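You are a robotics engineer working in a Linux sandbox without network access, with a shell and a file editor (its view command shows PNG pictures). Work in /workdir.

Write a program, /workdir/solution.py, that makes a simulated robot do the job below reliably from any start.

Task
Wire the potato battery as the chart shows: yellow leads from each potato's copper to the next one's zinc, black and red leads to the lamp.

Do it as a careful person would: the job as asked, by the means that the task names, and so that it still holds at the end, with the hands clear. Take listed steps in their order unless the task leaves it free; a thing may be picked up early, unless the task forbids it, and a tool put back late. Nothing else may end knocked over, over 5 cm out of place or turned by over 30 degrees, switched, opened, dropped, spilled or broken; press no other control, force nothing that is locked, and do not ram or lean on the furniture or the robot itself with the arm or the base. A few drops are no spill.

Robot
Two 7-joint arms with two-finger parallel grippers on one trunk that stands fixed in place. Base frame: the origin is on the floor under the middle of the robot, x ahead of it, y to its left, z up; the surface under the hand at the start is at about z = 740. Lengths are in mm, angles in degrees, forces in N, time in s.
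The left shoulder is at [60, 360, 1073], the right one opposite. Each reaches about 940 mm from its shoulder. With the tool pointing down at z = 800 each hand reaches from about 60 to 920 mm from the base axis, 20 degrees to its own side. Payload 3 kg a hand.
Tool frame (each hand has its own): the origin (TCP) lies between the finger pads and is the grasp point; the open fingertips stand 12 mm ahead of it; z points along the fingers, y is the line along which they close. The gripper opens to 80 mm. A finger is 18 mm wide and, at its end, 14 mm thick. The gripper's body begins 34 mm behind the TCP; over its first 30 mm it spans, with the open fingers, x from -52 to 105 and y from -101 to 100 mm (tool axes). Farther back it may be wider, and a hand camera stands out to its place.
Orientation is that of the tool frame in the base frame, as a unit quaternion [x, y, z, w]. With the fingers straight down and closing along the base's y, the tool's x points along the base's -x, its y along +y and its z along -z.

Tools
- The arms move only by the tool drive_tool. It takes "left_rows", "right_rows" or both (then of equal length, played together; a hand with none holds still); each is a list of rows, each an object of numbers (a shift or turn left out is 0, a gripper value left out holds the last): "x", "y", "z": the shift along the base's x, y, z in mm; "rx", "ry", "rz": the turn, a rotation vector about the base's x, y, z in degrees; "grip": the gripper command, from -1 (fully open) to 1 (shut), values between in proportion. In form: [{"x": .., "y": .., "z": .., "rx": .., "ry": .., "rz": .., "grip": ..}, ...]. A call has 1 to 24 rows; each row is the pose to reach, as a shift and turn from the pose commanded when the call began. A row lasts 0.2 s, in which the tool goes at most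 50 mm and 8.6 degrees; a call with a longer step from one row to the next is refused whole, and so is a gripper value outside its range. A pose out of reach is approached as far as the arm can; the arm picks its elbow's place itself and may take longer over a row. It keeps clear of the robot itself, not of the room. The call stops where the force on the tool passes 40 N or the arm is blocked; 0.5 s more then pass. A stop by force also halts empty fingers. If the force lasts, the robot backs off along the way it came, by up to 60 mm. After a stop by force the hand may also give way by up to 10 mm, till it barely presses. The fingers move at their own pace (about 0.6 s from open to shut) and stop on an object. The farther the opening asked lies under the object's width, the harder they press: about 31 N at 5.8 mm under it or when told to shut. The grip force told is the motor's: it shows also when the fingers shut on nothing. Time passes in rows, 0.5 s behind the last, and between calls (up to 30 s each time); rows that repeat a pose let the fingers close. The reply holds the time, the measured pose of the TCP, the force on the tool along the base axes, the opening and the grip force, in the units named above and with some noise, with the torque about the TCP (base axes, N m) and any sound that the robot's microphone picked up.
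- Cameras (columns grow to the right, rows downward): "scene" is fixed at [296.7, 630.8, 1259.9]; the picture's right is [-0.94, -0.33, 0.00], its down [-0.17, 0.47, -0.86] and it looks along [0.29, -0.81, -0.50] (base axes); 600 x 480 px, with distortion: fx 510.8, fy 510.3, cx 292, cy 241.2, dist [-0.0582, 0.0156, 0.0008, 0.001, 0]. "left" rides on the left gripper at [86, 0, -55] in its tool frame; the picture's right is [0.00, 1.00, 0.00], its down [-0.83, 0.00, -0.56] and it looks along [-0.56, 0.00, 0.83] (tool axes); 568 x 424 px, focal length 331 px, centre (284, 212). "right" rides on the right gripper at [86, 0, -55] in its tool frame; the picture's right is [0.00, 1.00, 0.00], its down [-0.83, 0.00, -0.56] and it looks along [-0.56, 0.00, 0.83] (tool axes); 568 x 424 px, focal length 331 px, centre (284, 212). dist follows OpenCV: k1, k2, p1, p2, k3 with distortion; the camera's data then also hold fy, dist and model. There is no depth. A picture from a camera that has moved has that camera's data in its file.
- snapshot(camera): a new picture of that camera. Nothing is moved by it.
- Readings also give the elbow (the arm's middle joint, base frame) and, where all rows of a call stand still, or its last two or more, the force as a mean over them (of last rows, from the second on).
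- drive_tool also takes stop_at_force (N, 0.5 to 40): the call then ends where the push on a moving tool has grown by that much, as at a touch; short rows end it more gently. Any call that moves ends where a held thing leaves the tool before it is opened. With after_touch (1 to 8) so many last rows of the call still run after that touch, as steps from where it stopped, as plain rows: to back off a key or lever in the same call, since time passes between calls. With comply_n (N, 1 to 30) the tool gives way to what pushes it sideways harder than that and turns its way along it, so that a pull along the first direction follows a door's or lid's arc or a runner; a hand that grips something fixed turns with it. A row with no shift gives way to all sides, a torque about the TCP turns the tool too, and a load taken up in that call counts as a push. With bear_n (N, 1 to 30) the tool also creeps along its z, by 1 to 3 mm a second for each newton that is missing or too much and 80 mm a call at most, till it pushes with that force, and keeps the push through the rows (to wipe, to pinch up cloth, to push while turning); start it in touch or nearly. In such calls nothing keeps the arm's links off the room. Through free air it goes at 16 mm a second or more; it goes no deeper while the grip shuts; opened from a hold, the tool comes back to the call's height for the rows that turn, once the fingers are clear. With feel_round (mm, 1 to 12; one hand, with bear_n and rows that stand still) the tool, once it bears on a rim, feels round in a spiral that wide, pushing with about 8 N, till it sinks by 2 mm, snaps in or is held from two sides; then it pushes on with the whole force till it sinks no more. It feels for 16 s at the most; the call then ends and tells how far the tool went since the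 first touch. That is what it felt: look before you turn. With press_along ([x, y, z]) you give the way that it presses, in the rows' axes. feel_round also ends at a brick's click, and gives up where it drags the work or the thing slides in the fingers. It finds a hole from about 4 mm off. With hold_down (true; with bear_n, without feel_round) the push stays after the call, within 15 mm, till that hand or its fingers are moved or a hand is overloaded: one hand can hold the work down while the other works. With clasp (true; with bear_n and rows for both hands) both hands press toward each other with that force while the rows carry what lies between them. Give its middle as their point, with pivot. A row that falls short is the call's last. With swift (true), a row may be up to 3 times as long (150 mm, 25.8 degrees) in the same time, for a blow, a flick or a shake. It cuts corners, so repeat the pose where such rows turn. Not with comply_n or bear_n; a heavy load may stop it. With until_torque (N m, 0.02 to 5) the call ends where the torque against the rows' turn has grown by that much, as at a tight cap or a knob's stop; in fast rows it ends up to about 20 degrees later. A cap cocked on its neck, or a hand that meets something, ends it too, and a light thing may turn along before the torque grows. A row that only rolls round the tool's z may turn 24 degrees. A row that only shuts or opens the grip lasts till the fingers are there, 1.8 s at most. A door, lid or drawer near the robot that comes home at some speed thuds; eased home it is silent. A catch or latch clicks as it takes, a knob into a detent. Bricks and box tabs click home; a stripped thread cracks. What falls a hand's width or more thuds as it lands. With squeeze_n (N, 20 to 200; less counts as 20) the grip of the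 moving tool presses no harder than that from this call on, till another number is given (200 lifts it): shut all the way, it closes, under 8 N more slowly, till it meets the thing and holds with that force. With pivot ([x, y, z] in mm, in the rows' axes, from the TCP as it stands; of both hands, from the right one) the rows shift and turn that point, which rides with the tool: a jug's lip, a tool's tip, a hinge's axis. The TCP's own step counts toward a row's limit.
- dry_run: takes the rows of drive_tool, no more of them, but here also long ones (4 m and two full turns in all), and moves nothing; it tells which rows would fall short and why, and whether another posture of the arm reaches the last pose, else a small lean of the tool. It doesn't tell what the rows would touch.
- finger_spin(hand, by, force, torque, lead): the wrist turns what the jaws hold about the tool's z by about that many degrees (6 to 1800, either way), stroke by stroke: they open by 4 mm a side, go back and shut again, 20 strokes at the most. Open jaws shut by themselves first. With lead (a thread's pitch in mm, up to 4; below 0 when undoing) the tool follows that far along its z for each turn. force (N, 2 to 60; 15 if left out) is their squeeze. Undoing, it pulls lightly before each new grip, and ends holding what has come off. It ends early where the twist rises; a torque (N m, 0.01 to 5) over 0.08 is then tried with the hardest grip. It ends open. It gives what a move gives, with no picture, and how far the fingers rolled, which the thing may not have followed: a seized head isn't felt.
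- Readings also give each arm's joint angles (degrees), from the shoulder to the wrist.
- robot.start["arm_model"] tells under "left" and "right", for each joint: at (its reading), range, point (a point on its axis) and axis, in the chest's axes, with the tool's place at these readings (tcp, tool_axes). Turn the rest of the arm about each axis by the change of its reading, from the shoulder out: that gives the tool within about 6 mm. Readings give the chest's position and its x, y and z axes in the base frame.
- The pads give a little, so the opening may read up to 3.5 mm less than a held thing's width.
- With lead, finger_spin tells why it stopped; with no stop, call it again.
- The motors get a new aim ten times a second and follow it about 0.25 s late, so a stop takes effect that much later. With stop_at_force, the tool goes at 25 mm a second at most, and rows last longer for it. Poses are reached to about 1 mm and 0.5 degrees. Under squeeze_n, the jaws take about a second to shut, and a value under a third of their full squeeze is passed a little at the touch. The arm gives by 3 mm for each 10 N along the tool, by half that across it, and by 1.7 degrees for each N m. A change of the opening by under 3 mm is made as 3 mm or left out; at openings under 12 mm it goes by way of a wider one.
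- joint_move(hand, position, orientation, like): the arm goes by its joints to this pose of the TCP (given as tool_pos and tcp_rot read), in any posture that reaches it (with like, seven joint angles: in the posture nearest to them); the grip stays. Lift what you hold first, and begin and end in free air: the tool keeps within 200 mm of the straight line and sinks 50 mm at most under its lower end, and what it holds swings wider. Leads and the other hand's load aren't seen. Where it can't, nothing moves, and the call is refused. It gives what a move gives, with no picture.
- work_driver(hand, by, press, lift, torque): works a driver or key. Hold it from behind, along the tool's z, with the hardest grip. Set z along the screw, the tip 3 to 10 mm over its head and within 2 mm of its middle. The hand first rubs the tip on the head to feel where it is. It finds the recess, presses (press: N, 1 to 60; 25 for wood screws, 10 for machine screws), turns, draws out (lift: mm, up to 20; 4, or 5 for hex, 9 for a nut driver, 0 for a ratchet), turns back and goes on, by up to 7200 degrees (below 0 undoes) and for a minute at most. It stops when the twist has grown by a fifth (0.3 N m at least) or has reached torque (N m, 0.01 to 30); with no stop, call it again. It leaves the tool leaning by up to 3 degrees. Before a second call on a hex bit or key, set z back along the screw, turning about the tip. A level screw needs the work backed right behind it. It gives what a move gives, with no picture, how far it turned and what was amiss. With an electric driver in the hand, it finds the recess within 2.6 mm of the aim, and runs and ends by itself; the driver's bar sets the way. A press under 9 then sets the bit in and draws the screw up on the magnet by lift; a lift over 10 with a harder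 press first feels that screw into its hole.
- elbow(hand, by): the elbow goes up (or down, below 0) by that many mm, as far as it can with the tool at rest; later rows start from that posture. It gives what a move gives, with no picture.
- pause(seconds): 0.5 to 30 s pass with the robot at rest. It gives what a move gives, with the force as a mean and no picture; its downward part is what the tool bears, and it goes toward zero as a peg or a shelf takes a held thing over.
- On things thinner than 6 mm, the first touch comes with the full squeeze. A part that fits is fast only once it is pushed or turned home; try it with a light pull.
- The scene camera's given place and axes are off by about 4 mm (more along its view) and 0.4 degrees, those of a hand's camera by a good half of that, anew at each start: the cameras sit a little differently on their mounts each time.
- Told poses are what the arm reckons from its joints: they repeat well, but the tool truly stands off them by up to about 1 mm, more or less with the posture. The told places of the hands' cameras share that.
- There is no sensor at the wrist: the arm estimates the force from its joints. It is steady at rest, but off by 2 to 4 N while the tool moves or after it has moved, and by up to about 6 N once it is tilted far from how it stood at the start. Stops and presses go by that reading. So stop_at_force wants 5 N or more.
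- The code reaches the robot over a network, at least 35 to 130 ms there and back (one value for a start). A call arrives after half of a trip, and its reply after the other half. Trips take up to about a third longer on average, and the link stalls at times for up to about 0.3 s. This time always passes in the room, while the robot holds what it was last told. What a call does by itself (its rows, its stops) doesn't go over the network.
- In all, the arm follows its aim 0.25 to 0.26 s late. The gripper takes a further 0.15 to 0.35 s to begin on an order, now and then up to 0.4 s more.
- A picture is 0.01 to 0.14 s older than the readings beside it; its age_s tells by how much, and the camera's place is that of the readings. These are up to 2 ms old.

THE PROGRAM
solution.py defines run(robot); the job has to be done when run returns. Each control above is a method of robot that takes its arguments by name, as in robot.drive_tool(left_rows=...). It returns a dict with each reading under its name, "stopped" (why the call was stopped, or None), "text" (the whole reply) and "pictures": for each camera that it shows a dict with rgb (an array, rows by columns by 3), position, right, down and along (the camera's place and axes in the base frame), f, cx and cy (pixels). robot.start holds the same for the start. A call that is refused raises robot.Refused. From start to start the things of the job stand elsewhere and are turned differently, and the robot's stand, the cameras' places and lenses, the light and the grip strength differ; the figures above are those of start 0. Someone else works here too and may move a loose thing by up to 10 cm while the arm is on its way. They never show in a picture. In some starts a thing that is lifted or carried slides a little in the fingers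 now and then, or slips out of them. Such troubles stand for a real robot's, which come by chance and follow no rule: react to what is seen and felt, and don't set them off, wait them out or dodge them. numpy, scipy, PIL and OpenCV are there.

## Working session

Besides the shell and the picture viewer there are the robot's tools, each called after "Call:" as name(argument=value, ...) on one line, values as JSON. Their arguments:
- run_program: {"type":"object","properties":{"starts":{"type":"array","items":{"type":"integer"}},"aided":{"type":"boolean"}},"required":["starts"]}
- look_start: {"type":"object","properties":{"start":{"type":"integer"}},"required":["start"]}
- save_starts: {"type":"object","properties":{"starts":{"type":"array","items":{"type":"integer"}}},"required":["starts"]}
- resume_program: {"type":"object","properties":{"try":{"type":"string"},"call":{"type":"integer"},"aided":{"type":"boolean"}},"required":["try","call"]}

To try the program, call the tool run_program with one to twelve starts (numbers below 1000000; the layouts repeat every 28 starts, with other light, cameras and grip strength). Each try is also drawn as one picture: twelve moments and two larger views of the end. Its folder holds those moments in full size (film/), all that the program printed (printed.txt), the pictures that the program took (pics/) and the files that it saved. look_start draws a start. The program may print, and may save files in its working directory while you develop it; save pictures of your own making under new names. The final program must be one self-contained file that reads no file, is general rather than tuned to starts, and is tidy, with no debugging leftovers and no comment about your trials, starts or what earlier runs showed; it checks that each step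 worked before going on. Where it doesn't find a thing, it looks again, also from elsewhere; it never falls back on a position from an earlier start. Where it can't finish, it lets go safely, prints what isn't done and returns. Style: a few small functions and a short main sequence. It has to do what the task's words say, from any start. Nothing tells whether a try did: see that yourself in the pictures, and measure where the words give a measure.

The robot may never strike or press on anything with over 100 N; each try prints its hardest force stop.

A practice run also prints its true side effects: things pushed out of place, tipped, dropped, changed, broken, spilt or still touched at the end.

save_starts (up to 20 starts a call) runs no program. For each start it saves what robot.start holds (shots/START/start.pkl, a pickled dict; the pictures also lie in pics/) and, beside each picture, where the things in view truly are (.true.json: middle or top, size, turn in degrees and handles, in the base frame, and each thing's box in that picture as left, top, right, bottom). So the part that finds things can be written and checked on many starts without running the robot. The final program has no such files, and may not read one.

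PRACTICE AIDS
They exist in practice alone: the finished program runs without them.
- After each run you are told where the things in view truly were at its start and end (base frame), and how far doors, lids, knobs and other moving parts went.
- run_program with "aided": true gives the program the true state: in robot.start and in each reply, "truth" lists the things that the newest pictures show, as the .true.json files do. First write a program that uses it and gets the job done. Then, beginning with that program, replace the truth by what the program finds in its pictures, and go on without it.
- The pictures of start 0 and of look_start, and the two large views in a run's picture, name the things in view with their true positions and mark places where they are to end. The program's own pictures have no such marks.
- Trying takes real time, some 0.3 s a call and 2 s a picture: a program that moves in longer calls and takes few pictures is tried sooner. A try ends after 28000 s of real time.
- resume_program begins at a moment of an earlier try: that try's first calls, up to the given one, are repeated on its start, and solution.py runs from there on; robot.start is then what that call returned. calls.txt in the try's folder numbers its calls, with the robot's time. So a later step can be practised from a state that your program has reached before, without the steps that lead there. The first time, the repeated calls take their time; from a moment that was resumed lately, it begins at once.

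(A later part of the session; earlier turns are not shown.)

```bash
cd /workdir && cat src/70_grasp.py src/75_take.py
```

```text
# ---------------------------------------------------------------- choosing a grasp

HOUSING = np.r_[box_points((-19, 0, 19), np.linspace(-97, 97, 17), [-34]), box_points((-24, 24), (-100, 0, 100), [-100]),
                box_points((-50, -36), (-16, 0, 16), (-50, -85)), box_points((70, 86, 103), (-13, 0, 13), [-44]),
                box_points((35, 52), [0], [-65]), box_points((-44, 44), (-30, 30), (-110, -200))]


def finger_points(opening):
    half = np.r_[box_points((-9, 0, 9), opening / 2 + np.array([0, 7, 14]), [12]), box_points((-9, 9), [opening / 2 + 14], [-8]),
                 box_points((-9, 9), [opening / 2 + 21], [-17]), box_points((-9, 9), [opening / 2 + 27], [-27])]
    return np.r_[half, half * [1, -1, 1], box_points((-9, 9), [0], [12])]


class Grasp:
    """A way to take a lead: by a plug, or else by its cord at the target point."""

    def __init__(self, target, plug, position, R, opening, cost):
        self.target, self.plug, self.position, self.R, self.opening, self.cost = target, plug, position, R, opening, cost
        self.ready = False


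class GraspFinder:
    """Tries hand poses round the plugs and cords of a layout against the scenery."""
    TILTS = [(turn(Y, pitch) @ turn(X, lean), 0.4 * abs(pitch) + 0.7 * abs(lean))
             for pitch in (0, -8, 8, -20, 20) for lean in (0, -4, 4, -10, 10, -20, 20)]

    def __init__(self, layout, seated):
        self.layout, self.scenery, self.seated = layout, layout.scenery, np.reshape(seated, (-1, 3))
        heights = self.scenery.with_posts(list(self.seated + (BODY + 22) * Z) + [plug.middle + 8 * Z for plug in layout.plugs if plug.axis[2] < -0.8])
        self.tight, self.wide = (cv2.dilate(heights, cv2.getStructuringElement(cv2.MORPH_ELLIPSE, (size, size))) for size in (3, 7))
        self.bare = cv2.dilate(self.scenery.heights, np.ones((2, 2)))
        self.loose = [plug for plug in layout.plugs if all(np.linalg.norm(plug.at(BODY / 2) - hole) > 12 for hole in self.seated)]

    def poses(self, target, along, plug):
        """The best free pose for each way of turning the hand round a target."""
        standing = abs(along[2]) > 0.8
        heading = np.degrees(np.arctan2(along[1], along[0]))
        for skew in (range(-75, 91, 15) if standing else (0, -25, 25, -45, 45)):
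            off = 0 if standing else np.radians(abs(skew))
            opening = 18 * np.tan(off) + (13 if plug else 3) / np.cos(off) + (8 if plug else 10)
            tilts = self.TILTS[:1] if standing else self.TILTS
            depths = [7] if standing else (3, 6.3, 8) if plug else (6, 8.5, 10.6)
            for side in (0, 180):
                level = frame(-Z, turn(Z, heading + skew + side) @ X)
                Rs = np.array([level @ M for M, _ in tilts for _ in depths])
                places = target - Rs[:, :, 2] * np.tile(depths, len(tilts))[:, None]
                fingers = self.clearance(places, Rs, finger_points(opening), self.bare if standing else self.tight)
                housing = self.clearance(places, Rs, HOUSING, self.wide)
                costs = np.array([cost + 1.5 * rank for _, cost in tilts for rank in range(len(depths))]) + 35 * off
                costs = np.where((fingers > -0.4) & (housing > 1), costs + 2 * np.maximum(6 - housing, 0), np.inf)
                best = costs.argmin()
                if np.isfinite(costs[best]):
                    yield Grasp(target, plug, places[best], Rs[best], opening, costs[best])

    def clearance(self, places, Rs, points, heights):
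        points = places[:, None] + points @ Rs.transpose(0, 2, 1)
        return (points[..., 2] - self.scenery.height(points, heights)).min(1)

    def resting(self, point, radius):
        """The point, set onto the surface where it is nearly on it."""
        floor = self.scenery.height(point) + radius
        return np.r_[point[:2], floor if point[2] < floor + 1.5 else point[2]]

    def plug_grasps(self, colour):
        for plug in self.loose:
            if plug.colour == colour:
                for grasp in self.poses(self.resting(plug.middle, RADIUS), plug.axis, plug):
                    grasp.cost -= 150 * (plug.axis[2] < -0.8)
                    yield grasp

    def free_end_grasps(self, plug):
        """Grasps on or next to one plug; best are those at its shoulder with its tip towards the camera."""
        for along in (10, 7, 0):
            for grasp in self.poses(self.resting(plug.at(along), RADIUS), plug.axis, plug):
                grasp.ready = along > 0 and grasp.R[:, 0] @ plug.axis > 0.8
                grasp.cost += 10 - along + 150 * (not grasp.ready)
                yield grasp
        points = self.layout.cords[plug.colour]
        along, even = directions(points)
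        for i in np.flatnonzero(even & (cord_distance(points, [plug.at(-24)], 4.5) < 60))[::3]:
            for grasp in self.poses(self.resting(points[i], 1.5), along[i], None):
                grasp.cost += 220
                yield grasp

    def cord_grasps(self, colour):
        points = self.layout.cords[colour]
        along, even = directions(points)
        to_end = cord_distance(points, [plug.at(-24) for plug in self.loose if plug.colour == colour])
        to_wired = cord_distance(points, self.seated + (BODY + SLEEVE + 6) * Z)
        usable = np.flatnonzero(even & (np.abs(along[:, 2]) < 0.7) & (to_wired > 200))
        for i in usable[np.unique(points[usable] // 8, axis=0, return_index=True)[1]]:
            target = self.resting(points[i], 1.5)
            from_end = min(to_end[i], abs(CORD - to_end[i])) if np.isfinite(to_end[i]) else 90
            for grasp in self.poses(target, along[i], None):
                grasp.cost += 30 + 0.7 * max(from_end - 50, 0) + 10 * (target[2] < self.scenery.height(target) + 3)
                yield grasp

    def crowding(self, grasp):
        """What else would come between or under the fingers."""
        def count(points, reach):
            x, y, z = np.abs((points - grasp.position) @ grasp.R - [0, 0, -20]).T
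            return np.sum((x < 11) & (y < grasp.opening / 2 + reach) & (z < 34))

        cords = np.concatenate(list(self.layout.cords.values()))
        own = np.linalg.norm(cords - grasp.target, axis=1) < (8 if grasp.plug else 0)
        if not grasp.plug:
            own = cord_distance(cords, [grasp.target], 4.5) < 20
        plugs = np.reshape([plug.at(np.arange(-18.0, 31, 4)) for plug in self.loose if plug is not grasp.plug], (-1, 3))
        soles = grasp.position + box_points((-6, 0, 6), np.outer((-1, 1), grasp.opening / 2 + np.array([4, 11])).ravel(), [10]) @ grasp.R.T
        busy = np.clip(self.layout.busyness(soles) / 0.2 - 1, 0, 1).mean()
        return 70 * (count(cords[~own], 0) > 1) + 25 * (count(cords[~own], 14) > 1) + 300 * (count(plugs, 19) > 0) + 50 * busy

    def urgency(self, target):
        """Leads near the potatoes get harder to take as the plugs go in, so they come first."""
        x, y, _ = self.scenery.board.local(target)
        return 0 if abs(y) > 235 or x > 190 else 70 if x > 60 else 50 if x > -110 else 15

    def ranked(self, found, failures):
        """The grasps, best first; places where one failed come late."""
        for grasp in found:
            grasp.cost += sum(cost * (np.linalg.norm(grasp.target - place) < reach) for place, reach, cost in failures) - self.urgency(grasp.target)
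        found = sorted(found, key=lambda grasp: grasp.cost)[:400]
        for grasp in found:
            grasp.cost += self.crowding(grasp)
        return sorted(found, key=lambda grasp: grasp.cost)


def cord_distance(points, ends, reach=7.0):
    """Each point's distance along the cords from the nearest of the ends."""
    gaps, nearest = cKDTree(points).query(np.reshape(ends, (-1, 3)))
    if not np.any(gaps < 14):
        return np.full(len(points), np.inf)
    return csgraph.dijkstra(links(points, reach), indices=nearest[gaps < 14], min_only=True)


# ---------------------------------------------------------------- getting ready

def rest(hand):
    return np.array([450.0, 420 * SIDE[hand], 1100]), frame(-Z, -X)


def find_board(rig):
    """The middle of the potatoes, looked for from one place after another."""
    for shift in ([0, 0, 0], [100, 0, 30], [0, 150, 30], [0, -150, 30], [-80, 0, 30]):
        eyes = {"left": np.array([430.0, 100, 1160]) + shift, "right": np.array([430.0, -260, 1160]) + shift}
        rig.move({hand: viewpoint(eye, eye + [110, -40 * SIDE[hand], -420], -X) for hand, eye in eyes.items()})
        middle = rough_board([rig.look(hand) for hand in HANDS])
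        if middle is not None:
            return middle
    raise Setback("the board was not seen")


def circle_board(rig, hand, middle):
    """Pictures of the potatoes from several sides, for the camera's calibration."""
    side, pictures = SIDE[hand], []
    rig.move({OTHER[hand]: rest(OTHER[hand])})
    for bearing, radius in ((120, 60), (75, 170), (30, 30), (140, 40), (215, 150)):
        outward, target = turn(Z, side * bearing) @ X, middle + 30 * side * Y
        rig.move({hand: rig.within_reach(hand, viewpoint(target + radius * outward + 230 * Z, target + 20 * outward, outward))})
        pictures.append(rig.look(hand))
    return pictures


def get_ready(rig, aside):
    """Calibrates the cameras and maps what stands on the table; the views are set aside by some way."""
    middle = find_board(rig)
    overview = survey(rig, middle + aside * Y)
    pictures = overview + [picture for hand in HANDS for picture in circle_board(rig, hand, middle + aside * Y)]
    board, rig.correction = calibrate(pictures, middle)
    rig.tint = {hand: tint_of([p for p in pictures if p.hand == hand], board) for hand in HANDS}
    for picture in pictures:
        picture.tint = rig.tint[picture.hand]
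    return Scenery(board, overview)


# ---------------------------------------------------------------- taking a lead up

def way_to(rig, scenery, hand, position, R):
    """The stations on the way from rest to a pose over the table: the hand turns well clear of chart and wall."""
    above = np.r_[position[:2], scenery.table + 320]
    clear = above - X * max(scenery.board.local(above)[0] - 70, 0)
    return [rig.within_reach(hand, (clear, R)), rig.within_reach(hand, (above, R)), (position + 70 * Z, R), (position, R)]


def can_go(rig, hand, stations):
    joints, pose = rig.joints(hand), rig.aim[hand]
    for goal in stations:
        _, joints, room = rig.arms[hand].plan(joints, pose, goal)
        pose = goal
        if room < 4:
            return False
    return True


def choose_grasp(rig, scenery, grasps, handicap):
    """The best grasp that one of the arms can make."""
    options = [(grasp.cost + handicap[hand] + max(stretch - 740, 0), grasp, hand)
               for grasp in grasps for hand in HANDS if (stretch := rig.stretch(hand, (grasp.position, grasp.R))) < 790]
    for _, grasp, hand in sorted(options, key=lambda option: option[0])[:80]:
        if can_go(rig, hand, way_to(rig, scenery, hand, grasp.position, grasp.R)):
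            return grasp, hand
    raise Setback("no way was found to take hold of a lead")


def creep(rig, hand, goal, step, limit):
    """Goes straight to a point in short steps; tells whether it got there without meeting a force."""
    position, R = rig.aim[hand]
    count = int(np.linalg.norm(goal - position) / step) + 1
    for part in np.array_split(np.linspace(position, goal, count + 1)[1:], (count - 1) // 24 + 1):
        if rig.drive({hand: [(point, R) for point in part]}, stop_at_force=limit):
            return False
    return True


def still_there(picture, grasp, colour):
    """Whether a close picture shows the plug or the cord where the survey had it."""
    if grasp.plug:
        return picture.lookup(plug_map(picture, grasp.plug.kind), grasp.plug.at(np.array([-8.0, 0, 8]))).mean() > 0.3
    return picture.lookup(cv2.dilate(cord_map(picture, colour), np.ones((11, 11))), grasp.target) > 0.3


def close_on(rig, scenery, hand, grasp, colour):
    """Brings a hand down on a lead and closes it."""
    rig.grip(hand, grasp.opening)
    for station in way_to(rig, scenery, hand, grasp.position, grasp.R)[:-1]:
        rig.move({hand: station})
    if not still_there(rig.look(hand), grasp, colour):
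        raise Setback("the lead is no longer where it was seen")
    if creep(rig, hand, grasp.position + 8 * Z, 20, 8):
        creep(rig, hand, grasp.position - (0 if grasp.plug else 0.7) * Z, 1.0, 18)
    if rig.state["stopped"]:
        rep(rig, hand, 'down %s' % (rig.pose(hand)[0] - grasp.position))  # dev
        raise Setback("the hand met something above the lead")
    try:
        width = rig.grip(hand, 0)
        note(rig, 'closed', width, rig.force(hand))  # dev
        if not (8 < width < 16 if grasp.plug else width < 5):
            raise Setback(f"the fingers missed their aim (they are {width} mm apart)")
    except Setback:
        rig.grip(hand, grasp.opening)
        raise


def lift(rig, scenery, hand):
    """Raises a lead gently; one that is caught somewhere is set down again."""
    position, R = rig.aim[hand]
    x, y, _ = scenery.board.local(position)
    top = scenery.board.point([np.clip(x, -120, 110), y, 400 - POTATO_TOP])
    for goal in (position + 60 * Z, rig.within_reach(hand, (top, R))[0]):
        if not creep(rig, hand, goal, 20, 7):
            rep(rig, hand, 'lift')  # dev
            rig.look(hand)  # dev
            for station in (position + 60 * Z, position + 25 * Z):
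                creep(rig, hand, station, 20, 10)
            release(rig, scenery, hand)
            raise Setback("the lead got caught or slipped as it was lifted")
        rig.look(hand)  # dev


def release(rig, scenery, hand):
    """Lets go and draws back; above the plugs the fingers open wide, so that no cord stays hanging on them."""
    if rig.shut[hand] or rig.width(hand) < 10:
        rig.grip(hand, rig.width(hand) + 12)
    rig.shift(hand, max(scenery.table + 100 - rig.aim[hand][0][2], 5) * Z, 15)
    rig.grip(hand, 80)
    rig.shift(hand, 45 * Z, 20)


def park(rig, scenery, hand, cords):
    """Lays the lead in a hand out straight on the emptiest strip at that hand's end of the table."""
    things = scenery.board.local(np.r_[cords, np.repeat(scenery.rack_holes, 8, 0)])
    strips = np.arange(380, 441, 10) if hand == "left" else np.arange(-325, -386, -10)
    y = min(strips, key=lambda y: np.exp(-((things[:, 1] - y) / 35) ** 2).sum())
    hold_up(rig, scenery, hand)
    R = rest(hand)[1]
    for x, height in ((-100, 480), (-100, 310), (10, 150)):
        rig.move({hand: (scenery.board.point([x, y, height - POTATO_TOP]), R)}, 25)
    spot = rig.within_reach(hand, (scenery.board.point([130, y, 48 - POTATO_TOP]), R))[0]
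    creep(rig, hand, spot, 20, 8)
    release(rig, scenery, hand)
    return spot


def lay_in_front(rig, scenery, hand, anchor):
    """Sets down the free end of a lead that is plugged in at the anchor, on the table in front of the board."""
    position, R = rig.aim[hand]
    y = np.clip(scenery.board.local(anchor)[1] + 30 * SIDE[hand], -150, 210)
    over, spot = scenery.board.point([(-120, y, 120), (-150, y, 48 - POTATO_TOP)])
    rig.move({hand: (np.r_[position[:2], max(position[2], over[2])], R)}, 25)
    rig.move({hand: (over, rest(hand)[1])}, 25)
    creep(rig, hand, spot, 20, 8)
    release(rig, scenery, hand)
    return spot
```

```bash
cd /workdir && cat src/80_pass.py src/85_insert.py
```

```text
# ---------------------------------------------------------------- passing a lead between the hands

def hang_point(scenery, hand):
    return np.array([np.clip(scenery.board.middle[0] + 40, 510, 580), 70 * SIDE[hand], scenery.table + 590])


def sideways(hand, pitch=0.0):
    """Tool axes that point at the other hand's side, pitched down, with the camera underneath."""
    return turn(X, SIDE[hand] * pitch) @ frame(-SIDE[hand] * Y, -Z)


def upright(hand, scenery):
    """Tool axes for plugging in: fingers down, the camera on the far side from the other hand."""
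    return scenery.board.R @ frame(-Z, SIDE[hand] * Y)


def hold_up(rig, scenery, hand):
    """Lets the lead in a hand hang free over the middle of the table."""
    position, R = rig.aim[hand][0], upright(hand, scenery)
    if position[2] < scenery.table + 480:
        rig.move({hand: rig.within_reach(hand, (np.r_[position[:2], scenery.table + 520], rig.aim[hand][1]))}, 30)
    rig.move({hand: (hang_point(scenery, hand), R)}, 30)


def look_across(rig, hand, target, back, spread):
    """Three pictures of what hangs at a target, from side by side."""
    pictures = []
    for aside in (0, -spread, spread):
        rig.move({hand: (target + back * SIDE[hand] * Y + aside * X, sideways(hand))})
        pictures.append(rig.look(hand))
    return pictures


def hangs_clear(plugs, cord, top):
    """Whether the lowest of the plugs hangs well below the rest, as the end of a single lead does."""
    lowest = top[2] - plugs[0].middle[2]
    second = max([top[2] - plug.middle[2] for plug in plugs[1:] if plug.score > 0.78], default=0)
    below = (cord[:, 2] < plugs[0].middle[2] - 30) & (np.linalg.norm((cord - plugs[0].middle)[:, :2], axis=1) < 50)
    return 140 < lowest < CORD + 75 and second < max(min(lowest - 20, CORD + 80 - lowest), 80) and below.sum() < 13


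def find_hanging(rig, hand, colour, kinds):
    """The lowest plug of the lead that hangs from the other hand."""
    top = rig.aim[OTHER[hand]][0]
    for below, back in ((290, 220), (230, 170), (300, 160)):
        pictures = look_across(rig, hand, top - below * Z, back, 70)
        cords = {shade: hanging_cord(pictures, shade, top) for shade in COLOURS}
        plugs = hanging_plugs(pictures, cords[colour], kinds)
        note(rig, 'hang', *[v for p in plugs for v in (p.kind, p.score, (p.middle - top).round(), round(angle(p.axis, -Z)))], [len(c) for c in cords.values()])  # dev
        if any(len(cord) > 40 for shade, cord in cords.items() if shade != colour):
            raise Setback("another lead hangs on this one")
        if plugs and hangs_clear(plugs, np.concatenate(list(cords.values())), top):
            return plugs[0]
        if plugs and plugs[0].score > 0.8 and top[2] - plugs[0].middle[2] > 230:
            break
    raise Setback("no plug was seen hanging clear")


def side_grip(hand, plug):
    """Tool axes for taking a hanging plug from the side."""
    ahead = -SIDE[hand] * Y
    return frame(ahead - plug.axis * (ahead @ plug.axis), plug.axis)


def best_spin(rig, hand, plug):
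    """How far the other hand should turn the hanging plug for an easy grasp, with a strip edge-on."""
    def cost(spin):
        turned = plug.in_room((np.zeros(3), turn(Z, spin)))
        R = side_grip(hand, turned)
        askew, rise, roll = np.degrees(np.arcsin([abs(turned.strip @ R[:, 1]), R[2, 2], abs(R[2, 1])]))
        awkward = max(askew - 25, 0) + max(rise - 15, 0) + max(-rise - 30, 0) + 0.5 * max(roll - 25, 0)
        return 0.3 * askew + awkward + 0.1 * abs(spin) + 10 * (spin != 0)

    holder = OTHER[hand]
    position, R = rig.aim[holder]
    spins = sorted(range(-180, 180, 5), key=cost)
    return next((spin for spin in spins if rig.plan(holder, (position, turn(Z, spin) @ R))[2] > 6), 0)


def look_closely(rig, hand, plug):
    pictures = look_across(rig, hand, plug.middle, 75, 45)
    rough = fit_plug(pictures, plug.kind, plug.middle, unit(plug.axis - 0.2 * Z), 4.0, 0.3)
    plug = sharpen(pictures, rough)
    if plug.kind == "copper":
        plug.strip = strip_direction(pictures, plug)
    note(rig, 'near', plug.kind, rough.score, plug.score, plug.axis, plug.strip, true_error(rig, plug))  # dev
    if rough.score < 0.6:
        raise LostFromSight("the hanging plug was lost from sight")
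    return plug


def present(rig, hand, plug):
    """Has the hanging plug turned to suit the hand; returns it as seen from close by."""
    holder = OTHER[hand]
    for tries_left in (3, 2, 1, 0):
        plug = look_closely(rig, hand, plug)
        spin = best_spin(rig, hand, plug)
        if not spin or not tries_left:
            return plug
        note(rig, 'spin', spin)  # dev
        top, R = rig.aim[holder]
        rig.move({hand: (plug.middle + 130 * SIDE[hand] * Y, sideways(hand))})
        for part, rise in ((0.5, 15), (1, 0)):
            M = turn(Z, part * spin)
            rig.move({holder: (plug.middle + M @ (top - plug.middle) + rise * Z, M @ R)})
        rig.wait(1.5)
        plug = Plug(plug.kind, plug.middle, M @ plug.axis)


def catch(rig, hand, colour, kinds):
    """Takes the lowest hanging plug from the side, at its shoulder; returns it in the tool's axes."""
    for _ in range(4):
        rig.grip(hand, 80)
        try:
            plug = present(rig, hand, find_hanging(rig, hand, colour, kinds))
        except LostFromSight:
            continue
        R, shoulder = side_grip(hand, plug), plug.at(BODY / 2 + 0.5)
        rig.move({hand: (shoulder - 60 * R[:, 2], R)})
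        rig.grip(hand, 32)
        rig.move({hand: (shoulder, R)}, 15)
        rig.grip(hand, 0)
        if rig.has_plug(hand):
            rig.look(hand)  # dev
            return plug.in_tool((shoulder, R))
        note(rig, 'recatch', rig.width(hand))  # dev
        rig.grip(hand, 40)
        rig.move({hand: (shoulder - 80 * R[:, 2], R)})
    raise Setback("the hanging plug could not be caught")


def swing_round(rig, scenery, hand, height, offset):
    """The hand that has caught a plug tips over and goes to a height, while the other comes round to an offset from it."""
    holder = OTHER[hand]
    position, above = rig.aim[hand][0], rig.aim[holder][0] - rig.aim[hand][0]
    spans = np.linalg.norm(above), np.linalg.norm(offset)
    halfway = unit(unit(above) + unit(offset)) * min(0.8 * spans[0], spans[1])
    for part, apart in ((0.25, (halfway + 0.8 * above) * 0.55), (0.55, halfway), (1, offset)):
        station = position + part * (scenery.table + height - position[2]) * Z
        rig.move({hand: (station, sideways(hand, V_PITCH * part)), holder: (station + apart, upright(holder, scenery))}, 30)
        if not rig.has_plug(hand):
            raise Setback("the plug slipped from the fingers")


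def take_over(rig, scenery, hand):
    """The other hand lowers its end of the lead, lets go and draws back."""
    holder = OTHER[hand]
    span = 0.78 * np.linalg.norm(rig.aim[holder][0] - rig.aim[hand][0])
    apart = np.clip(span, 135, 175)
    swing_round(rig, scenery, hand, 520, apart * SIDE[holder] * Y - np.sqrt(max(span ** 2 - apart ** 2, 0)) * Z)
    rig.grip(holder, 80)
    rig.shift(holder, (260 - apart) * SIDE[holder] * Y + 50 * Z)


def grip_behind(rig, giver, held):
    """The pose in which the other hand takes the giver's plug by its rear half."""
    plug, (cosine, _, sine) = held.in_room(rig.pose(giver)), held.axis
    along = -12 - (held.middle[0] + 10.5 + 9 * abs(sine)) / cosine
    if abs(along) > 18 or cosine < 0.75:
        raise Setback("the plug has slid too far in the fingers")
    return plug.at(along), frame(plug.axis, -rig.pose(giver)[1][:, 2])


def look_from_behind(rig, hand, held):
    """Brings a hand up to the plug that the other holds; returns the plug as it sits there now."""
    giver, pictures = OTHER[hand], []
    goal, R = grip_behind(rig, giver, held)
    rig.move({hand: (goal - 150 * R[:, 2], R)})
    rig.grip(hand, 36)
    for aside in (-40, 40, 0):
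        rig.move({hand: (goal - 60 * R[:, 2] + aside * R[:, 1], R)})
        pictures.append(rig.look(hand))
    if not rig.has_plug(giver):
        raise Setback("the plug slipped from the fingers")
    plug = held.in_room(rig.pose(giver))
    rough = max((fit_plug(pictures, plug.kind, plug.middle, plug.axis, *wide) for wide in ((2.0, 0.1), (5.0, 0.3))), key=lambda fit: fit.score)
    seen = sharpen(pictures, rough).in_tool(rig.pose(giver))
    seen.axis = seen.clamped().axis
    note(rig, 'behind', rough.score, seen.score, seen.middle, seen.axis[2], true_error(rig, seen.in_room(rig.pose(giver)), rig.pose(giver)[1]))  # dev
    return seen if rough.score > 0.5 else held


def measure_strip(rig, hand, held):
    """The direction of the held copper strip's width, from both hands' pictures."""
    giver, pictures = OTHER[hand], [rig.look(hand)]
    position, R = rig.aim[giver]
    for by in (0 * X, -45 * Y, 45 * Y, -45 * X):
        rig.move({giver: (position + R @ by, R)})
        pictures.append(rig.look(giver))
    return strip_direction(pictures, sharpen(pictures[1:], held.in_room(rig.pose(hand)))) @ rig.pose(hand)[1]


def hand_over(rig, hand, held):
    """Takes the plug from the other hand, from behind and along its axis; returns it in the tool's axes."""
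    giver = OTHER[hand]
    for _ in range(3):
        held = look_from_behind(rig, hand, held)
        goal, R = grip_behind(rig, giver, held)
        rig.move({hand: (goal - 48 * R[:, 2], R)})
        rig.move({hand: (goal, R)}, 10)
        rig.grip(hand, 0)
        if rig.has_plug(hand):
            taken = held.in_room(rig.pose(giver)).in_tool(rig.pose(hand)).clamped()
            rig.grip(giver, 36)
            rig.shift(giver, 20 * R[:, 2] - 70 * rig.aim[giver][1][:, 2], 20)
            if taken.kind == "copper":
                taken.strip = measure_strip(rig, hand, taken)
            rig.shift(giver, 190 * SIDE[giver] * Y)
            note(rig, 'taken', rig.width(hand), taken.middle, taken.axis[0], taken.strip)  # dev
            return taken
        note(rig, 'regrip', rig.width(hand))  # dev
        rig.look(hand)  # dev
        rig.grip(hand, 36)
        rig.move({hand: (goal - 150 * R[:, 2], R)}, 20)
    raise Setback("the plug could not be handed over")


# ---------------------------------------------------------------- plugging in

TRIES = [(0, 0, 0), (0, 0, 0), (1.3, 0, 14), (-1.3, 0, -14), (0, 1.2, 0), (0, -1.2, 0), (2.6, 0, -28), (-2.6, 0, 28),
         (0, 0, 0), (0, 0, 48), (0, 0, -48), (0, 0, 0)]


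def plumb(hand, scenery, held):
    """Tool axes that set the held plug upright, with its strip along the slits."""
    R = upright(hand, scenery)
    R = level_with(R @ held.axis, -Z) @ R
    across, along, _ = R @ held.strip @ scenery.board.R
    return turn(Z, np.degrees(np.arctan(across / (along + 1e-9)))) @ R


def steer(rig, hand, position, R):
    """Goes to a pose and takes out what the joints' friction leaves of the error."""
    rig.move({hand: (position, R)}, 8)
    for _ in range(3):
        error = position - rig.pose(hand)[0]
        if np.linalg.norm(error * [1, 1, 0.5]) > 0.45:
            rig.shift(hand, error)


def hover(rig, hand, scenery, held, hole):
    """Holds the tip just over a hole; returns the plug as it sits in the fingers now."""
    for _ in range(3):
        R = plumb(hand, scenery, held)
        rig.move({hand: (hole + 14 * Z - R @ held.at(REACH), R)}, 15)
        before, held = held, fit_held(rig.look(hand), rig.pose(hand), held)
        note(rig, 'hold', hand, rig.width(hand), held.score, held.middle, held.axis[0], true_error(rig, held.in_room(rig.pose(hand)), rig.pose(hand)[1]))  # dev
        if not rig.has_plug(hand) or abs(held.axis[0]) > 0.33:
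            raise Setback("the plug slipped in the fingers")
        if angle(before.axis, held.axis) < 3 and np.linalg.norm(before.middle - held.middle) < 3:
            break
    return held


def sight(rig, hand, scenery, hole):
    """The hole's place as the hovering hand's camera sees it, once two findings agree."""
    find, (position, R), findings = find_hole if scenery.board.local(hole)[1] < 150 else find_socket, rig.aim[hand], [hole]
    for aside, rise in ((0, 0), (10, 6), (-10, 6), (0, 20)):
        if rise:
            rig.move({hand: (position + aside * R[:, 1] + rise * Z, R)})
        picture = rig.look(hand)
        pixel = find(picture, hole, 3.5)
        note(rig, 'sight', None if pixel is None else (picture.on_level(pixel, hole[2]) - hole) @ R)  # dev
        if pixel is not None:
            findings.append(picture.on_level(pixel, hole[2]))
            if any(np.linalg.norm(findings[-1] - other) < 1.5 for other in findings[:-1]):
                return findings[-1]
    return hole


def sweep_clear(rig, hand, touch, R, bearing):
    """Draws the tip across the hole just above the surface, to push aside a cord that lies there."""
    aside = turn(Z, bearing) @ X
    rig.move({hand: (touch + 8 * aside + 12 * Z, R)}, 8)
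    steer(rig, hand, touch + 8 * aside + 1.2 * Z, R)
    rig.shift(hand, -15 * aside, 3)


def enters(rig, hand, touch, R):
    """Presses the tip lightly down from just above where it touches; tells whether it sinks in."""
    steer(rig, hand, touch + 1.8 * Z, R)
    surface, free, sunk = rig.aim[hand][0] - 1.8 * Z, rig.force(hand), 0
    for depths in ((2, 4, 6), (8,), (10,), (12,), (14,), (16,)):
        rig.drive({hand: [(surface - depth * Z, R) for depth in depths + depths[-1:]]})
        sunk, push = touch[2] - rig.pose(hand)[0][2], (rig.force(hand) - free)[2]
        note(rig, 'probe', depths[-1], sunk, rig.force(hand) - free)  # dev
        if sunk >= 7 or push > (17 if sunk > 2.5 else 7):
            break
    return sunk >= 7


def find_way_in(rig, hand, scenery, held, hole):
    """Gets the tip into the hole, with small changes of place and roll from one try to the next."""
    for count, (ahead, aside, spin) in enumerate(TRIES):
        held = hover(rig, hand, scenery, held, hole)
        seen = sight(rig, hand, scenery, hole)
        R = turn(Z, spin * (held.kind == "copper")) @ plumb(hand, scenery, held)
        touch = seen + R @ ([ahead, aside, 0] - held.at(REACH))
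        if count:
            sweep_clear(rig, hand, touch, R, 150 * (count - 1))
        if enters(rig, hand, touch, R):
            return seen
        note(rig, 'miss')  # dev
        rig.look(hand)  # dev
        rig.move({hand: (touch + 8 * Z, R)}, 8)
    raise Setback("the plug did not enter its hole")


def push_home(rig, hand, limit):
    """Pushes straight down, giving way sideways, till the plug is heard to snap in or the force is reached."""
    snaps = rig.snaps
    for _ in range(14):
        position, R = rig.aim[hand]
        stopped = rig.drive({hand: [(position + 0.15 * rig.force(hand) * [1, 1, 0] - 2 * Z, R)] * 2})
        if stopped or rig.snaps > snaps or rig.force(hand)[2] > limit:
            break
    note(rig, 'push', rig.snaps > snaps, rig.pose(hand)[0][2], rig.force(hand))  # dev
    lowest = rig.pose(hand)[0]
    rig.drive({hand: [(lowest, R)] * 2})
    return lowest[2]


def press_sleeve(rig, hand, hole):
    """Sets the fingertips round a standing plug's sleeve and presses on its back; tells whether it is home then."""
    rig.grip(hand, 22)
    R, snaps = rig.aim[hand][1], rig.snaps
    rig.shift(hand, (hole[2] + BODY + 26 - rig.aim[hand][0][2]) * Z, 10)
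    rig.move({hand: (hole + (BODY + 26) * Z, level_with(R[:, 2], -Z) @ R)}, 10)
    rig.grip(hand, 8)
    return push_home(rig, hand, 34) < hole[2] + BODY + 13.2 or rig.snaps > snaps


def carry_to(rig, scenery, hand, hole, partner=None):
    """Brings the held plug to just above a hole; the partner hand keeps its offset."""
    R = upright(hand, scenery)
    for rise, step in ((130, 35), (20, 20)):
        goals = {hand: (hole + (GRIP_APART + TIP + rise) * Z, R)}
        if partner:
            goals[partner] = beside(rig, partner, goals[hand][0])
        rig.move(goals, step)


def beside(rig, helper, position):
    """Where the helper holds a lead's second plug while the first is plugged in."""
    return rig.within_reach(helper, (position + 150 * SIDE[helper] * Y + 130 * Z, sideways(helper, V_PITCH)))
```

```bash
cd /workdir && cat src/95_main.py; cat devlib.py; cat build.sh mk.sh; cat sm.py vi.py; cat data.py
```

```text
# ---------------------------------------------------------------- the job

class Job:
    """The wiring, with what is known of its state: the holes that have a plug in them, and those where it is home."""

    def __init__(self, rig, scenery):
        self.rig, self.scenery = rig, scenery
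        self.holes = {name: scenery.board.point(local) for name, local in HOLES.items()}
        self.filled, self.home, self.failures = set(), set(), []
        self.layout, self.anchor, self.free_end, self.spare_plugs = None, None, None, []

    def look_round(self, aside):
        """Surveys the table and checks that the plugs put in so far still stand in their holes."""
        rig, self.layout = self.rig, None
        rig.tag = 'survey'  # dev
        pictures = survey(rig, self.scenery.board.middle + aside * Y)
        rig.move({hand: rest(hand) for hand in HANDS})
        note(rig, 'drift', *[rig.pose(hand)[0] - rig.aim[hand][0] for hand in HANDS])  # dev
        self.layout = Layout(pictures, self.scenery)
        for kind, name in (end for _, ends in LEADS for end in ends.items() if end[1] in self.filled):
            plug = self.layout.standing(self.holes[name], kind)
            note(rig, 'stands', name, plug.score, plug.at(BODY / 2)[2] - self.holes[name][2])  # dev
            if self.layout.is_empty(self.holes[name], kind):
                note(rig, 'GONE', name)  # dev
                self.filled.discard(name)
                self.home.discard(name)
            elif plug.score > 0.6 and plug.at(BODY / 2)[2] > self.holes[name][2] + 3.5:
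                note(rig, 'PROUD', name)  # dev
                self.home.discard(name)

    def open_leads(self):
        """The leads still to be done; those that are begun come first."""
        leads = [(colour, ends) for colour, ends in LEADS if not self.home.issuperset(ends.values())]
        return sorted(leads, key=lambda lead: self.filled.isdisjoint(lead[1].values()))

    def inserters(self, names):
        """The hands that reach these holes with ease, or else the one that reaches them best."""
        def stretch(hand):
            return max(self.rig.stretch(hand, (self.holes[name] + 40 * Z, upright(hand, self.scenery))) for name in names)

        return [hand for hand in HANDS if stretch(hand) < EASY_REACH - 25] or [min(HANDS, key=stretch)]

    def take(self, finder, grasps, colour, preferred, preference):
        """Closes a hand on the best of the grasps; returns the grasp and the hand."""
        handicap = {hand: preference * (hand not in preferred) for hand in HANDS}
        grasp, hand = choose_grasp(self.rig, self.scenery, finder.ranked(grasps, self.failures), handicap)
        note(self.rig, 'GRASP', colour, hand, preferred, grasp.plug and grasp.plug.kind, self.scenery.board.local(grasp.target).round(), grasp.cost)  # dev
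        self.failures.append((grasp.target, 15, 90))
        close_on(self.rig, self.scenery, hand, grasp, colour)
        return grasp, hand

    def finder(self):
        return GraspFinder(self.layout, [self.holes[name] for name in self.filled])

    def fetch(self, colour, ends):
        """Takes a lead off the table; returns the hand that then has one of its plugs along its axis, and the plug."""
        rig, scenery, finder, inserters = self.rig, self.scenery, self.finder(), self.inserters(ends.values())
        self.spare_plugs = [plug.middle for plug in self.layout.plugs]
        _, holder = self.take(finder, [*finder.plug_grasps(colour), *finder.cord_grasps(colour)], colour, inserters, 20)
        lift(rig, scenery, holder)
        while True:
            hold_up(rig, scenery, holder)
            holder = OTHER[holder]
            held = catch(rig, holder, colour, list(ends))
            take_over(rig, scenery, holder)
            if OTHER[holder] in inserters:
                return OTHER[holder], hand_over(rig, OTHER[holder], held)

    def seat(self, hand, held, name, partner=None):
        """Pushes the plug that a hand holds into its hole and lets go."""
        rig, snaps = self.rig, self.rig.snaps
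        carry_to(rig, self.scenery, hand, self.holes[name], partner)
        hole = find_way_in(rig, hand, self.scenery, held, self.holes[name])
        self.filled.add(name)
        self.anchor = hole
        if rig.snaps == snaps:
            push_home(rig, hand, 23)
        if rig.snaps > snaps or press_sleeve(rig, hand, hole):
            self.home.add(name)
        release(rig, self.scenery, hand)
        rig.look(hand)  # dev
        note(rig, 'SEATED' if name in self.home else 'UNSNAPPED', name)  # dev

    def wire(self, colour, ends):
        """Wires a loose lead: one hand catches the second plug and keeps it ready while the first goes in."""
        rig, scenery = self.rig, self.scenery
        hand, first = self.fetch(colour, ends)
        helper = OTHER[hand]
        hold_up(rig, scenery, hand)
        second = catch(rig, helper, colour, [kind for kind in ends if kind != first.kind])
        swing_round(rig, scenery, helper, 380, 150 * SIDE[hand] * Y - 130 * Z)
        self.seat(hand, first, ends[first.kind], helper)
        self.free_end = rig.aim[helper][0] * [1, 1, 0] + self.anchor * Z
        rig.shift(hand, 130 * Z + 20 * SIDE[hand] * Y)
        self.seat(hand, hand_over(rig, hand, second), ends[second.kind])

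    def find_free_plug(self, colour, kind):
        """The free plug of the lead that is plugged in at the anchor: near where it was last, and not one that lay there before."""
        near = self.anchor if self.free_end is None else self.free_end
        if kind == "zinc":
            self.layout.find_zinc(colour, near)

        def doubt(plug):
            spare = any(np.linalg.norm(plug.middle - middle) < 6 for middle in self.spare_plugs)
            return np.linalg.norm(plug.middle - near) + 400 * spare + 60 * (plug.colour is None) - 300 * min(plug.score, 0.85)

        plugs = [plug for plug in self.finder().loose
                 if plug.kind == kind and plug.colour in (colour, None) and np.linalg.norm(plug.middle - self.anchor) < CORD + 30]
        note(self.rig, 'free', *[v for p in plugs for v in (self.scenery.board.local(p.middle).round(), p.score, p.colour, doubt(p))])  # dev
        if not plugs or min(map(doubt, plugs)) > 60:
            raise Setback("a lead's free plug was not seen")
        plug = min(plugs, key=doubt)
        plug.colour, self.free_end = colour, plug.middle
        return plug

    def finish(self, colour, kind, name):
        """Picks up the free plug of a lead that is plugged in at the anchor, and plugs it in."""
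        rig, plug, finder = self.rig, self.find_free_plug(colour, kind), self.finder()
        helpers = [OTHER[hand] for hand in self.inserters([name])]
        grasp, helper = self.take(finder, list(finder.free_end_grasps(plug)), colour, helpers, 160)
        for station in (grasp.position + 50 * Z, (grasp.position + self.anchor) / 2 * [1, 1, 0] + (self.anchor + 150) * Z):
            creep(rig, helper, station, 20, 7)
        if not (grasp.ready and helper in helpers):
            raise Setback("the free plug has to be laid down afresh")
        held = Plug(kind, plug.middle, plug.axis).in_tool((grasp.position, grasp.R)).clamped()
        rig.move({helper: beside(rig, helper, self.anchor + 50 * Z)}, 25)
        self.seat(OTHER[helper], hand_over(rig, OTHER[helper], held), name)

    def press_home(self, name):
        """Presses a plug home that stands proud in its hole."""
        rig, hand, hole = self.rig, self.inserters([name])[0], self.holes[name]
        rig.grip(hand, 22)
        for station in way_to(rig, self.scenery, hand, hole + (BODY + 26) * Z, upright(hand, self.scenery)):
            rig.move({hand: station})
        if press_sleeve(rig, hand, hole):
            self.home.add(name)
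        release(rig, self.scenery, hand)
        if name not in self.home:
            raise Setback("a plug did not go home")

    def advance(self, colour, ends):
        """Does what is left to do on one lead."""
        self.rig.tag = 'lead'  # dev
        missing = [(kind, name) for kind, name in ends.items() if name not in self.filled]
        standing = [name for name in ends.values() if name in self.filled]
        self.anchor = self.holes[standing[0]] if standing else None
        if not standing:
            self.wire(colour, ends)
        elif missing:
            self.finish(colour, *missing[0])
        else:
            self.press_home(next(name for name in standing if name not in self.home))
        self.free_end = None

    def let_go(self):
        """Sets down whatever the hands hold: in front of the board if it is plugged in, else at the table's end."""
        rig, scenery = self.rig, self.scenery
        other, keeper = sorted(HANDS, key=lambda hand: (rig.shut[hand], rig.has_plug(hand), rig.pose(hand)[0][2]))
        if not rig.shut[keeper]:
            return
        rise = scenery.table + 420 - rig.aim[other][0][2]
        if rig.shut[other] and self.anchor is None and rise > 0:
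            rig.move({hand: (rig.aim[hand][0] + rise * Z, rig.aim[hand][1]) for hand in HANDS}, 25)
        self.clear_hand(other)
        if self.anchor is None:
            self.failures.append((park(rig, scenery, keeper, np.concatenate(list(self.layout.cords.values()))), 100, 60))
        elif rig.width(keeper) > 1:
            self.free_end = lay_in_front(rig, scenery, keeper, self.anchor)

    def clear_hand(self, hand):
        """Opens a hand and takes it back from whatever it was at."""
        rig = self.rig
        position, R = rig.aim[hand]
        if position[2] < self.scenery.table + 130:
            release(rig, self.scenery, hand)
        elif position[2] > self.scenery.table + 180 and rig.missed(hand, rest(hand)):
            rig.grip(hand, max(rig.width(hand), 50))
            attempt(rig, rig.shift, hand, -60 * R[:, 2], 20)
        rig.grip(hand, 80)
        withdraw(rig, self.scenery, hand)

    def clear_hands(self):
        for hand in sorted(HANDS, key=lambda hand: -self.rig.pose(hand)[0][2]):
            attempt(self.rig, self.clear_hand, hand)


def withdraw(rig, scenery, hand):
    """Takes an empty hand up and out to its resting place."""
    try:
        position, R = rig.aim[hand]
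        above = rig.within_reach(hand, (np.r_[position[:2], max(position[2], scenery.table + 300)], R))[0]
        for station in (position + min(above[2] - position[2], 70) * Z, above, np.r_[rest(hand)[0][:2], above[2]]):
            rig.move({hand: (station, R)})
        rig.move({hand: rest(hand)})
    except Setback:
        note(rig, 'WITHDRAW', hand)  # dev
        position, R = rest(hand)
        rig.hear(rig.robot.joint_move(hand=hand, position=position.tolist(), orientation=Rotation.from_matrix(R).as_quat().tolist(),
                                      like=np.degrees(rig.arms[hand].zero).tolist()))
        rig.aim[hand] = rig.pose(hand)


def attempt(rig, step, *arguments):
    """Runs a step; returns its result (True if it has none), or None if it did not work."""
    try:
        return step(*arguments) or True
    except (Setback, rig.robot.Refused) as trouble:
        print(f"{rig.state['t']:.0f} s: {trouble}")
        note(rig, 'SETBACK', trouble)  # dev
        return None


def work(job):
    """Wires lead after lead till a survey shows all plugs in their holes."""
    rig, setbacks = job.rig, 0
    while setbacks < PATIENCE:
        looked = attempt(rig, job.look_round, 35 * np.sin(2.4 * setbacks))
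        if looked and not job.open_leads():
            return
        if not (looked and attempt(rig, job.advance, *job.open_leads()[0])):
            setbacks += 1
            rig.tag = 'undo'  # dev
            for hand in HANDS: rig.look(hand)  # dev
            attempt(rig, job.let_go)
        job.clear_hands()
        save_job(job)  # dev
        if os.path.exists('/workdir/STOP'): return  # dev


def run(robot):
    rig = Rig(robot)
    record(rig)  # dev
    scenery = attempt(rig, get_ready, rig, 0) or attempt(rig, get_ready, rig, 25) or attempt(rig, get_ready, rig, -25)
    if not scenery:
        print("Not done: the board was not found, so no lead was wired")
        return
    job = Job(rig, scenery)
    save_state(rig, job.scenery)  # dev
    work(job)
    for colour, ends in job.open_leads():
        print(f"Not done: the {colour} lead between", " and ".join(ends.values()))
    note(rig, 'END', len(job.home))  # dev
import glob,pickle,sys,time
for _f in sorted(glob.glob('/workdir/src/*.py')): exec(compile(open(_f).read(),_f,'exec'))
np.set_printoptions(precision=2,suppress=True,linewidth=170)
class _R:
    def __init__(s,r,start): s.__dict__['r']=r; s.__dict__['start']=start
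    def __getattr__(s,k): return getattr(s.r,k)
def resumed(robot):
    S=pickle.load(open('/workdir/shots/0/start.pkl','rb'))
    rig=Rig(_R(robot,S)); rig.wait(.5); rig.aim={h:rig.pose(h) for h in HANDS}; return rig
def rep(rig,h,tag=''):
    o=rig.state; note(rig,tag,h,'t',o['t'],(o['stopped'] or '')[:40],o[h+'_tool_pos'],'F',o[h+'_contact_force'],'w',o[h+'_grip_width'],[l[:150] for l in o['text'].split('\n') if 'sound' in l or 'felt' in l or 'heard' in l or 'short' in l])
def truth(rig,cam,name='plug'):
    return [t for t in rig.robot.snapshot(camera=cam).get('truth',[]) if name in t['name']]
def record(rig):
    """logs each picture's meta data (and truth) in order"""
    log=[]; rig.tag='ready'; rig.truth=None
    def look(hand):
        o=rig.robot.snapshot(camera=hand); d=o['pictures'][hand]
        log.append(dict(hand=hand,width=rig.width(hand),corr=rig.correction[hand],tint=rig.tint[hand],truth=o.get('truth'),tag=rig.tag,mark=rig.__dict__.pop('mark',None),t=rig.state['t'],poses={h:rig.pose(h) for h in HANDS}))
        rig.truth=o.get('truth'); rig.nlook=len(log)-1
        with open('looks.pkl','ab') as f: pickle.dump(log[-1],f)
        log[-1]=None
        return Picture(d,hand,rig.pose(hand),rig.width(hand),rig.correction[hand],rig.tint[hand])
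    rig.look=look
def save_state(rig,sc): pickle.dump((rig.correction,rig.tint,sc.board.middle,sc.board.R,{k:v for k,v in sc.__dict__.items() if k!="board"}),open("state.pkl","wb"))
def load_state(run,rig=None):
    c,t,m,R,d=pickle.load(open(run+"/state.pkl","rb")); sc=Scenery.__new__(Scenery); sc.__dict__.update(d); sc.board=Board(m); sc.board.R=R
    if rig: rig.correction,rig.tint=c,t
    return sc
def _fmt(v):
    if isinstance(v,np.ndarray): return '['+' '.join(_fmt(x) for x in v)+']'
    if isinstance(v,(float,np.floating)): return ('%.2f'%v if abs(v)<1.5 else '%.1f'%v).rstrip('0').rstrip('.')
    return str(v)
def note(rig,*a):
    with open('notes.txt','a') as f: print('%4.0f'%rig.state['t'],'#%d'%getattr(rig,'nlook',0),*[_fmt(v) for v in a],file=f)
    if a[0] in ('END',): print(*a,rig.state['t'])
def true_error(rig,plug,R=np.eye(3)):
    T=[t for t in (rig.truth or []) if 'plug' in t['name'] and np.linalg.norm(t['centre']-plug.middle)<30]
    if not T: return ''
    t=min(T,key=lambda t:np.linalg.norm(t['centre']-plug.middle)); s=''
    if plug.kind=='copper' and t['tilt']<12: s=' yaw %d/%d'%(np.degrees(np.arctan2(plug.strip[1],plug.strip[0]))%180,t['yaw']%180)
    return 'err'+_fmt(((plug.at(5.5)-t['centre'])@R).round(1))+' tilt %d/%d'%(angle(plug.axis,-Z),t['tilt'])+s
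def peek(rig,hand,what,holder=None):
    rig.mark=(what,holder or hand); rig.look(hand)
import os
def log_reply(rig):
    o=rig.state; t=o['text']
    if o['stopped'] or 'out of reach' in t: note(rig,'STOP',(o['stopped'] or 'reach')[:70],*[rig.force(h) for h in HANDS])
    for l in t.split('\n'):
        if 'heard' in l and l.strip()!='heard: snap': note(rig,'SOUND',l[:50])
def save_job(job):
    with open('jobs.pkl','ab') as f: pickle.dump((job.rig.state['t'],{k:v for k,v in job.__dict__.items() if k in('filled','home','failures','anchor','free_end','spare_plugs')}),f)
def load_job(run,rig,t):
    job=Job(rig,load_state(run,rig)); f=open(run+'/jobs.pkl','rb')
    try:
        while True:
            u,d=pickle.load(f)
            if u<=t+.5: job.__dict__.update(d)
    except EOFError: return job
#!/bin/bash
# build.sh dev | final
cd /workdir
if [ "$1" = final ]; then cat src/*.py | grep -v '# dev$' > solution.py
else (cat src/*.py; echo; echo; echo "import pickle"; sed -n '/^np.set_printoptions/,$p' devlib.py) > solution.py; fi
python -m pyflakes solution.py 2>/dev/null; python -c "import ast;ast.parse(open('solution.py').read())"; wc -l solution.py
#!/bin/bash
# mk.sh snippet.py : dev build + snippet (which redefines run)
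cd /workdir; ./build.sh dev >/dev/null; cat $1 >> solution.py; python -c "import ast;ast.parse(open('solution.py').read())"
import sys,glob,re
# sm.py run-prefix [starts]: compact summary of notes
for r in sorted(glob.glob('runs/%s_start*'%sys.argv[1]),key=lambda r:int(r.split('start')[1])):
    if sys.argv[2:] and r.split('start')[1] not in sys.argv[2:]: continue
    out=[];felt=0;blind=0
    try: lines=open(r+'/notes.txt').read().split('\n')
    except FileNotFoundError: continue
    for l in lines:
        w=l.split()
        if len(w)<3: continue
        k=w[2]
        if k=='GRASP': out.append('\n %s%s %s%s %s%s'%(w[0],w[1],w[3][0],w[4][0].upper(),re.search(r"\] (\S+) \[",l).group(1)[:3].replace('Non',''),l[l.rindex('['):l.rindex(']')+1]))
        elif k in('felt','miss'): felt+=1
        elif k=='sight' and w[3]=='None': blind+=1
        elif k=='push' and w[3]=='False': out.append('ns')
        elif k=='SEATED': out.append(w[3]+('(%dm)'%felt if felt else '')); felt=blind=0
        elif k=='STOP':
            if 'reach' not in l and 'touch' not in l and 'grown' not in l: out.append('[STOP %s]'%' '.join(w[3:])[:60])
        elif k=='SETBACK':
            s=' '.join(w[3:]); s='reach' if 'out of reach' in s else s.replace('the ','').replace('a ','')[:28]; out.append('[%s %s]'%(w[1],s)); felt=blind=0
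        elif k.isupper(): out.append('[%s %s]'%(w[1],' '.join(w[2:])[:40]))
        elif k in('recatch','regrip'): out.append(k+w[1])
    print(r.split('/')[1],' '.join(out))
from vw import *
# vi.py run cols scale i j a-b ...   (look indices as in notes.txt)
idx=[k for a in sys.argv[4:] for k in (range(int(a.split('-')[0]),int(a.split('-')[1])+1) if '-' in a else [int(a)])]
ims=[]
for p in load_run('runs/'+sys.argv[1],idx=set(idx)):
    i=cv2.resize(rgb(p),None,fx=float(sys.argv[3]),fy=float(sys.argv[3]),interpolation=cv2.INTER_AREA); cv2.putText(i,'#%d %s %d'%(p.meta['i'],p.hand,p.meta['t']),(4,14),0,.45,(0,255,0),1); ims.append(i)
cv2.imwrite('view/a.png',tile(ims,int(sys.argv[2])))
from devlib import *
from io_ import load
import os
def load_survey(run):
    f=run+'/cal.pkl'
    pics=[Picture(load(f),'left' if 'left' in f else 'right',80,np.zeros(6),USUAL_TINT) for f in sorted(glob.glob(run+'/pics/*.png')) if '000_' not in f and 'scene' not in f]
    if not os.path.exists(f):
        b,c=calibrate(pics,rough_board(pics[:2])); pickle.dump((b.middle,rotvec(b.R)[2],c),open(f,'wb'))
    m,y,c=pickle.load(open(f,'rb')); b=Board(m,y)
    for p in pics: p.correct(c[p.hand])
    for h in HANDS:
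        t=tint_of([p for p in pics if p.hand==h],b)
        for p in pics:
            if p.hand==h: p.balance(t)
    return b,pics
def rgb(p): return np.ascontiguousarray(p.rgb[...,::-1])
RUNS=sorted(glob.glob('/workdir/runs/01[01]_start*'),key=lambda r:int(r.split('start')[1]))
def read_log(run):
    f=open(run+'/looks.pkl','rb'); log=[]
    try:
        while True: log.append(pickle.load(f))
    except (EOFError,pickle.UnpicklingError): pass
    return log[0] if isinstance(log[0],list) else log
def load_run(run,tag=None,idx=None):
    """pictures of a recorded run, each with .meta"""
    log=read_log(run); files=sorted([f for f in glob.glob(run+'/pics/*.png') if not os.path.basename(f).startswith('000_')],key=lambda f:int(os.path.basename(f).split('_')[0]))[-len(log):]
    out=[]; cal=pickle.load(open(run+'/state.pkl','rb')) if os.path.exists(run+'/state.pkl') else None
    for i,(f,m) in enumerate(zip(files,log)):
        m['i']=i
        if idx is not None and i not in idx: continue
        if tag is None or (tag(m['tag']) if callable(tag) else m['tag']==tag):
            p=Picture(load(f),m['hand'],m['poses'][m['hand']],m['width'],cal[0][m['hand']] if cal else m['corr'],cal[1][m['hand']] if cal else m['tint']); p.meta=m; p.file=f; out.append(p)
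    return out
```

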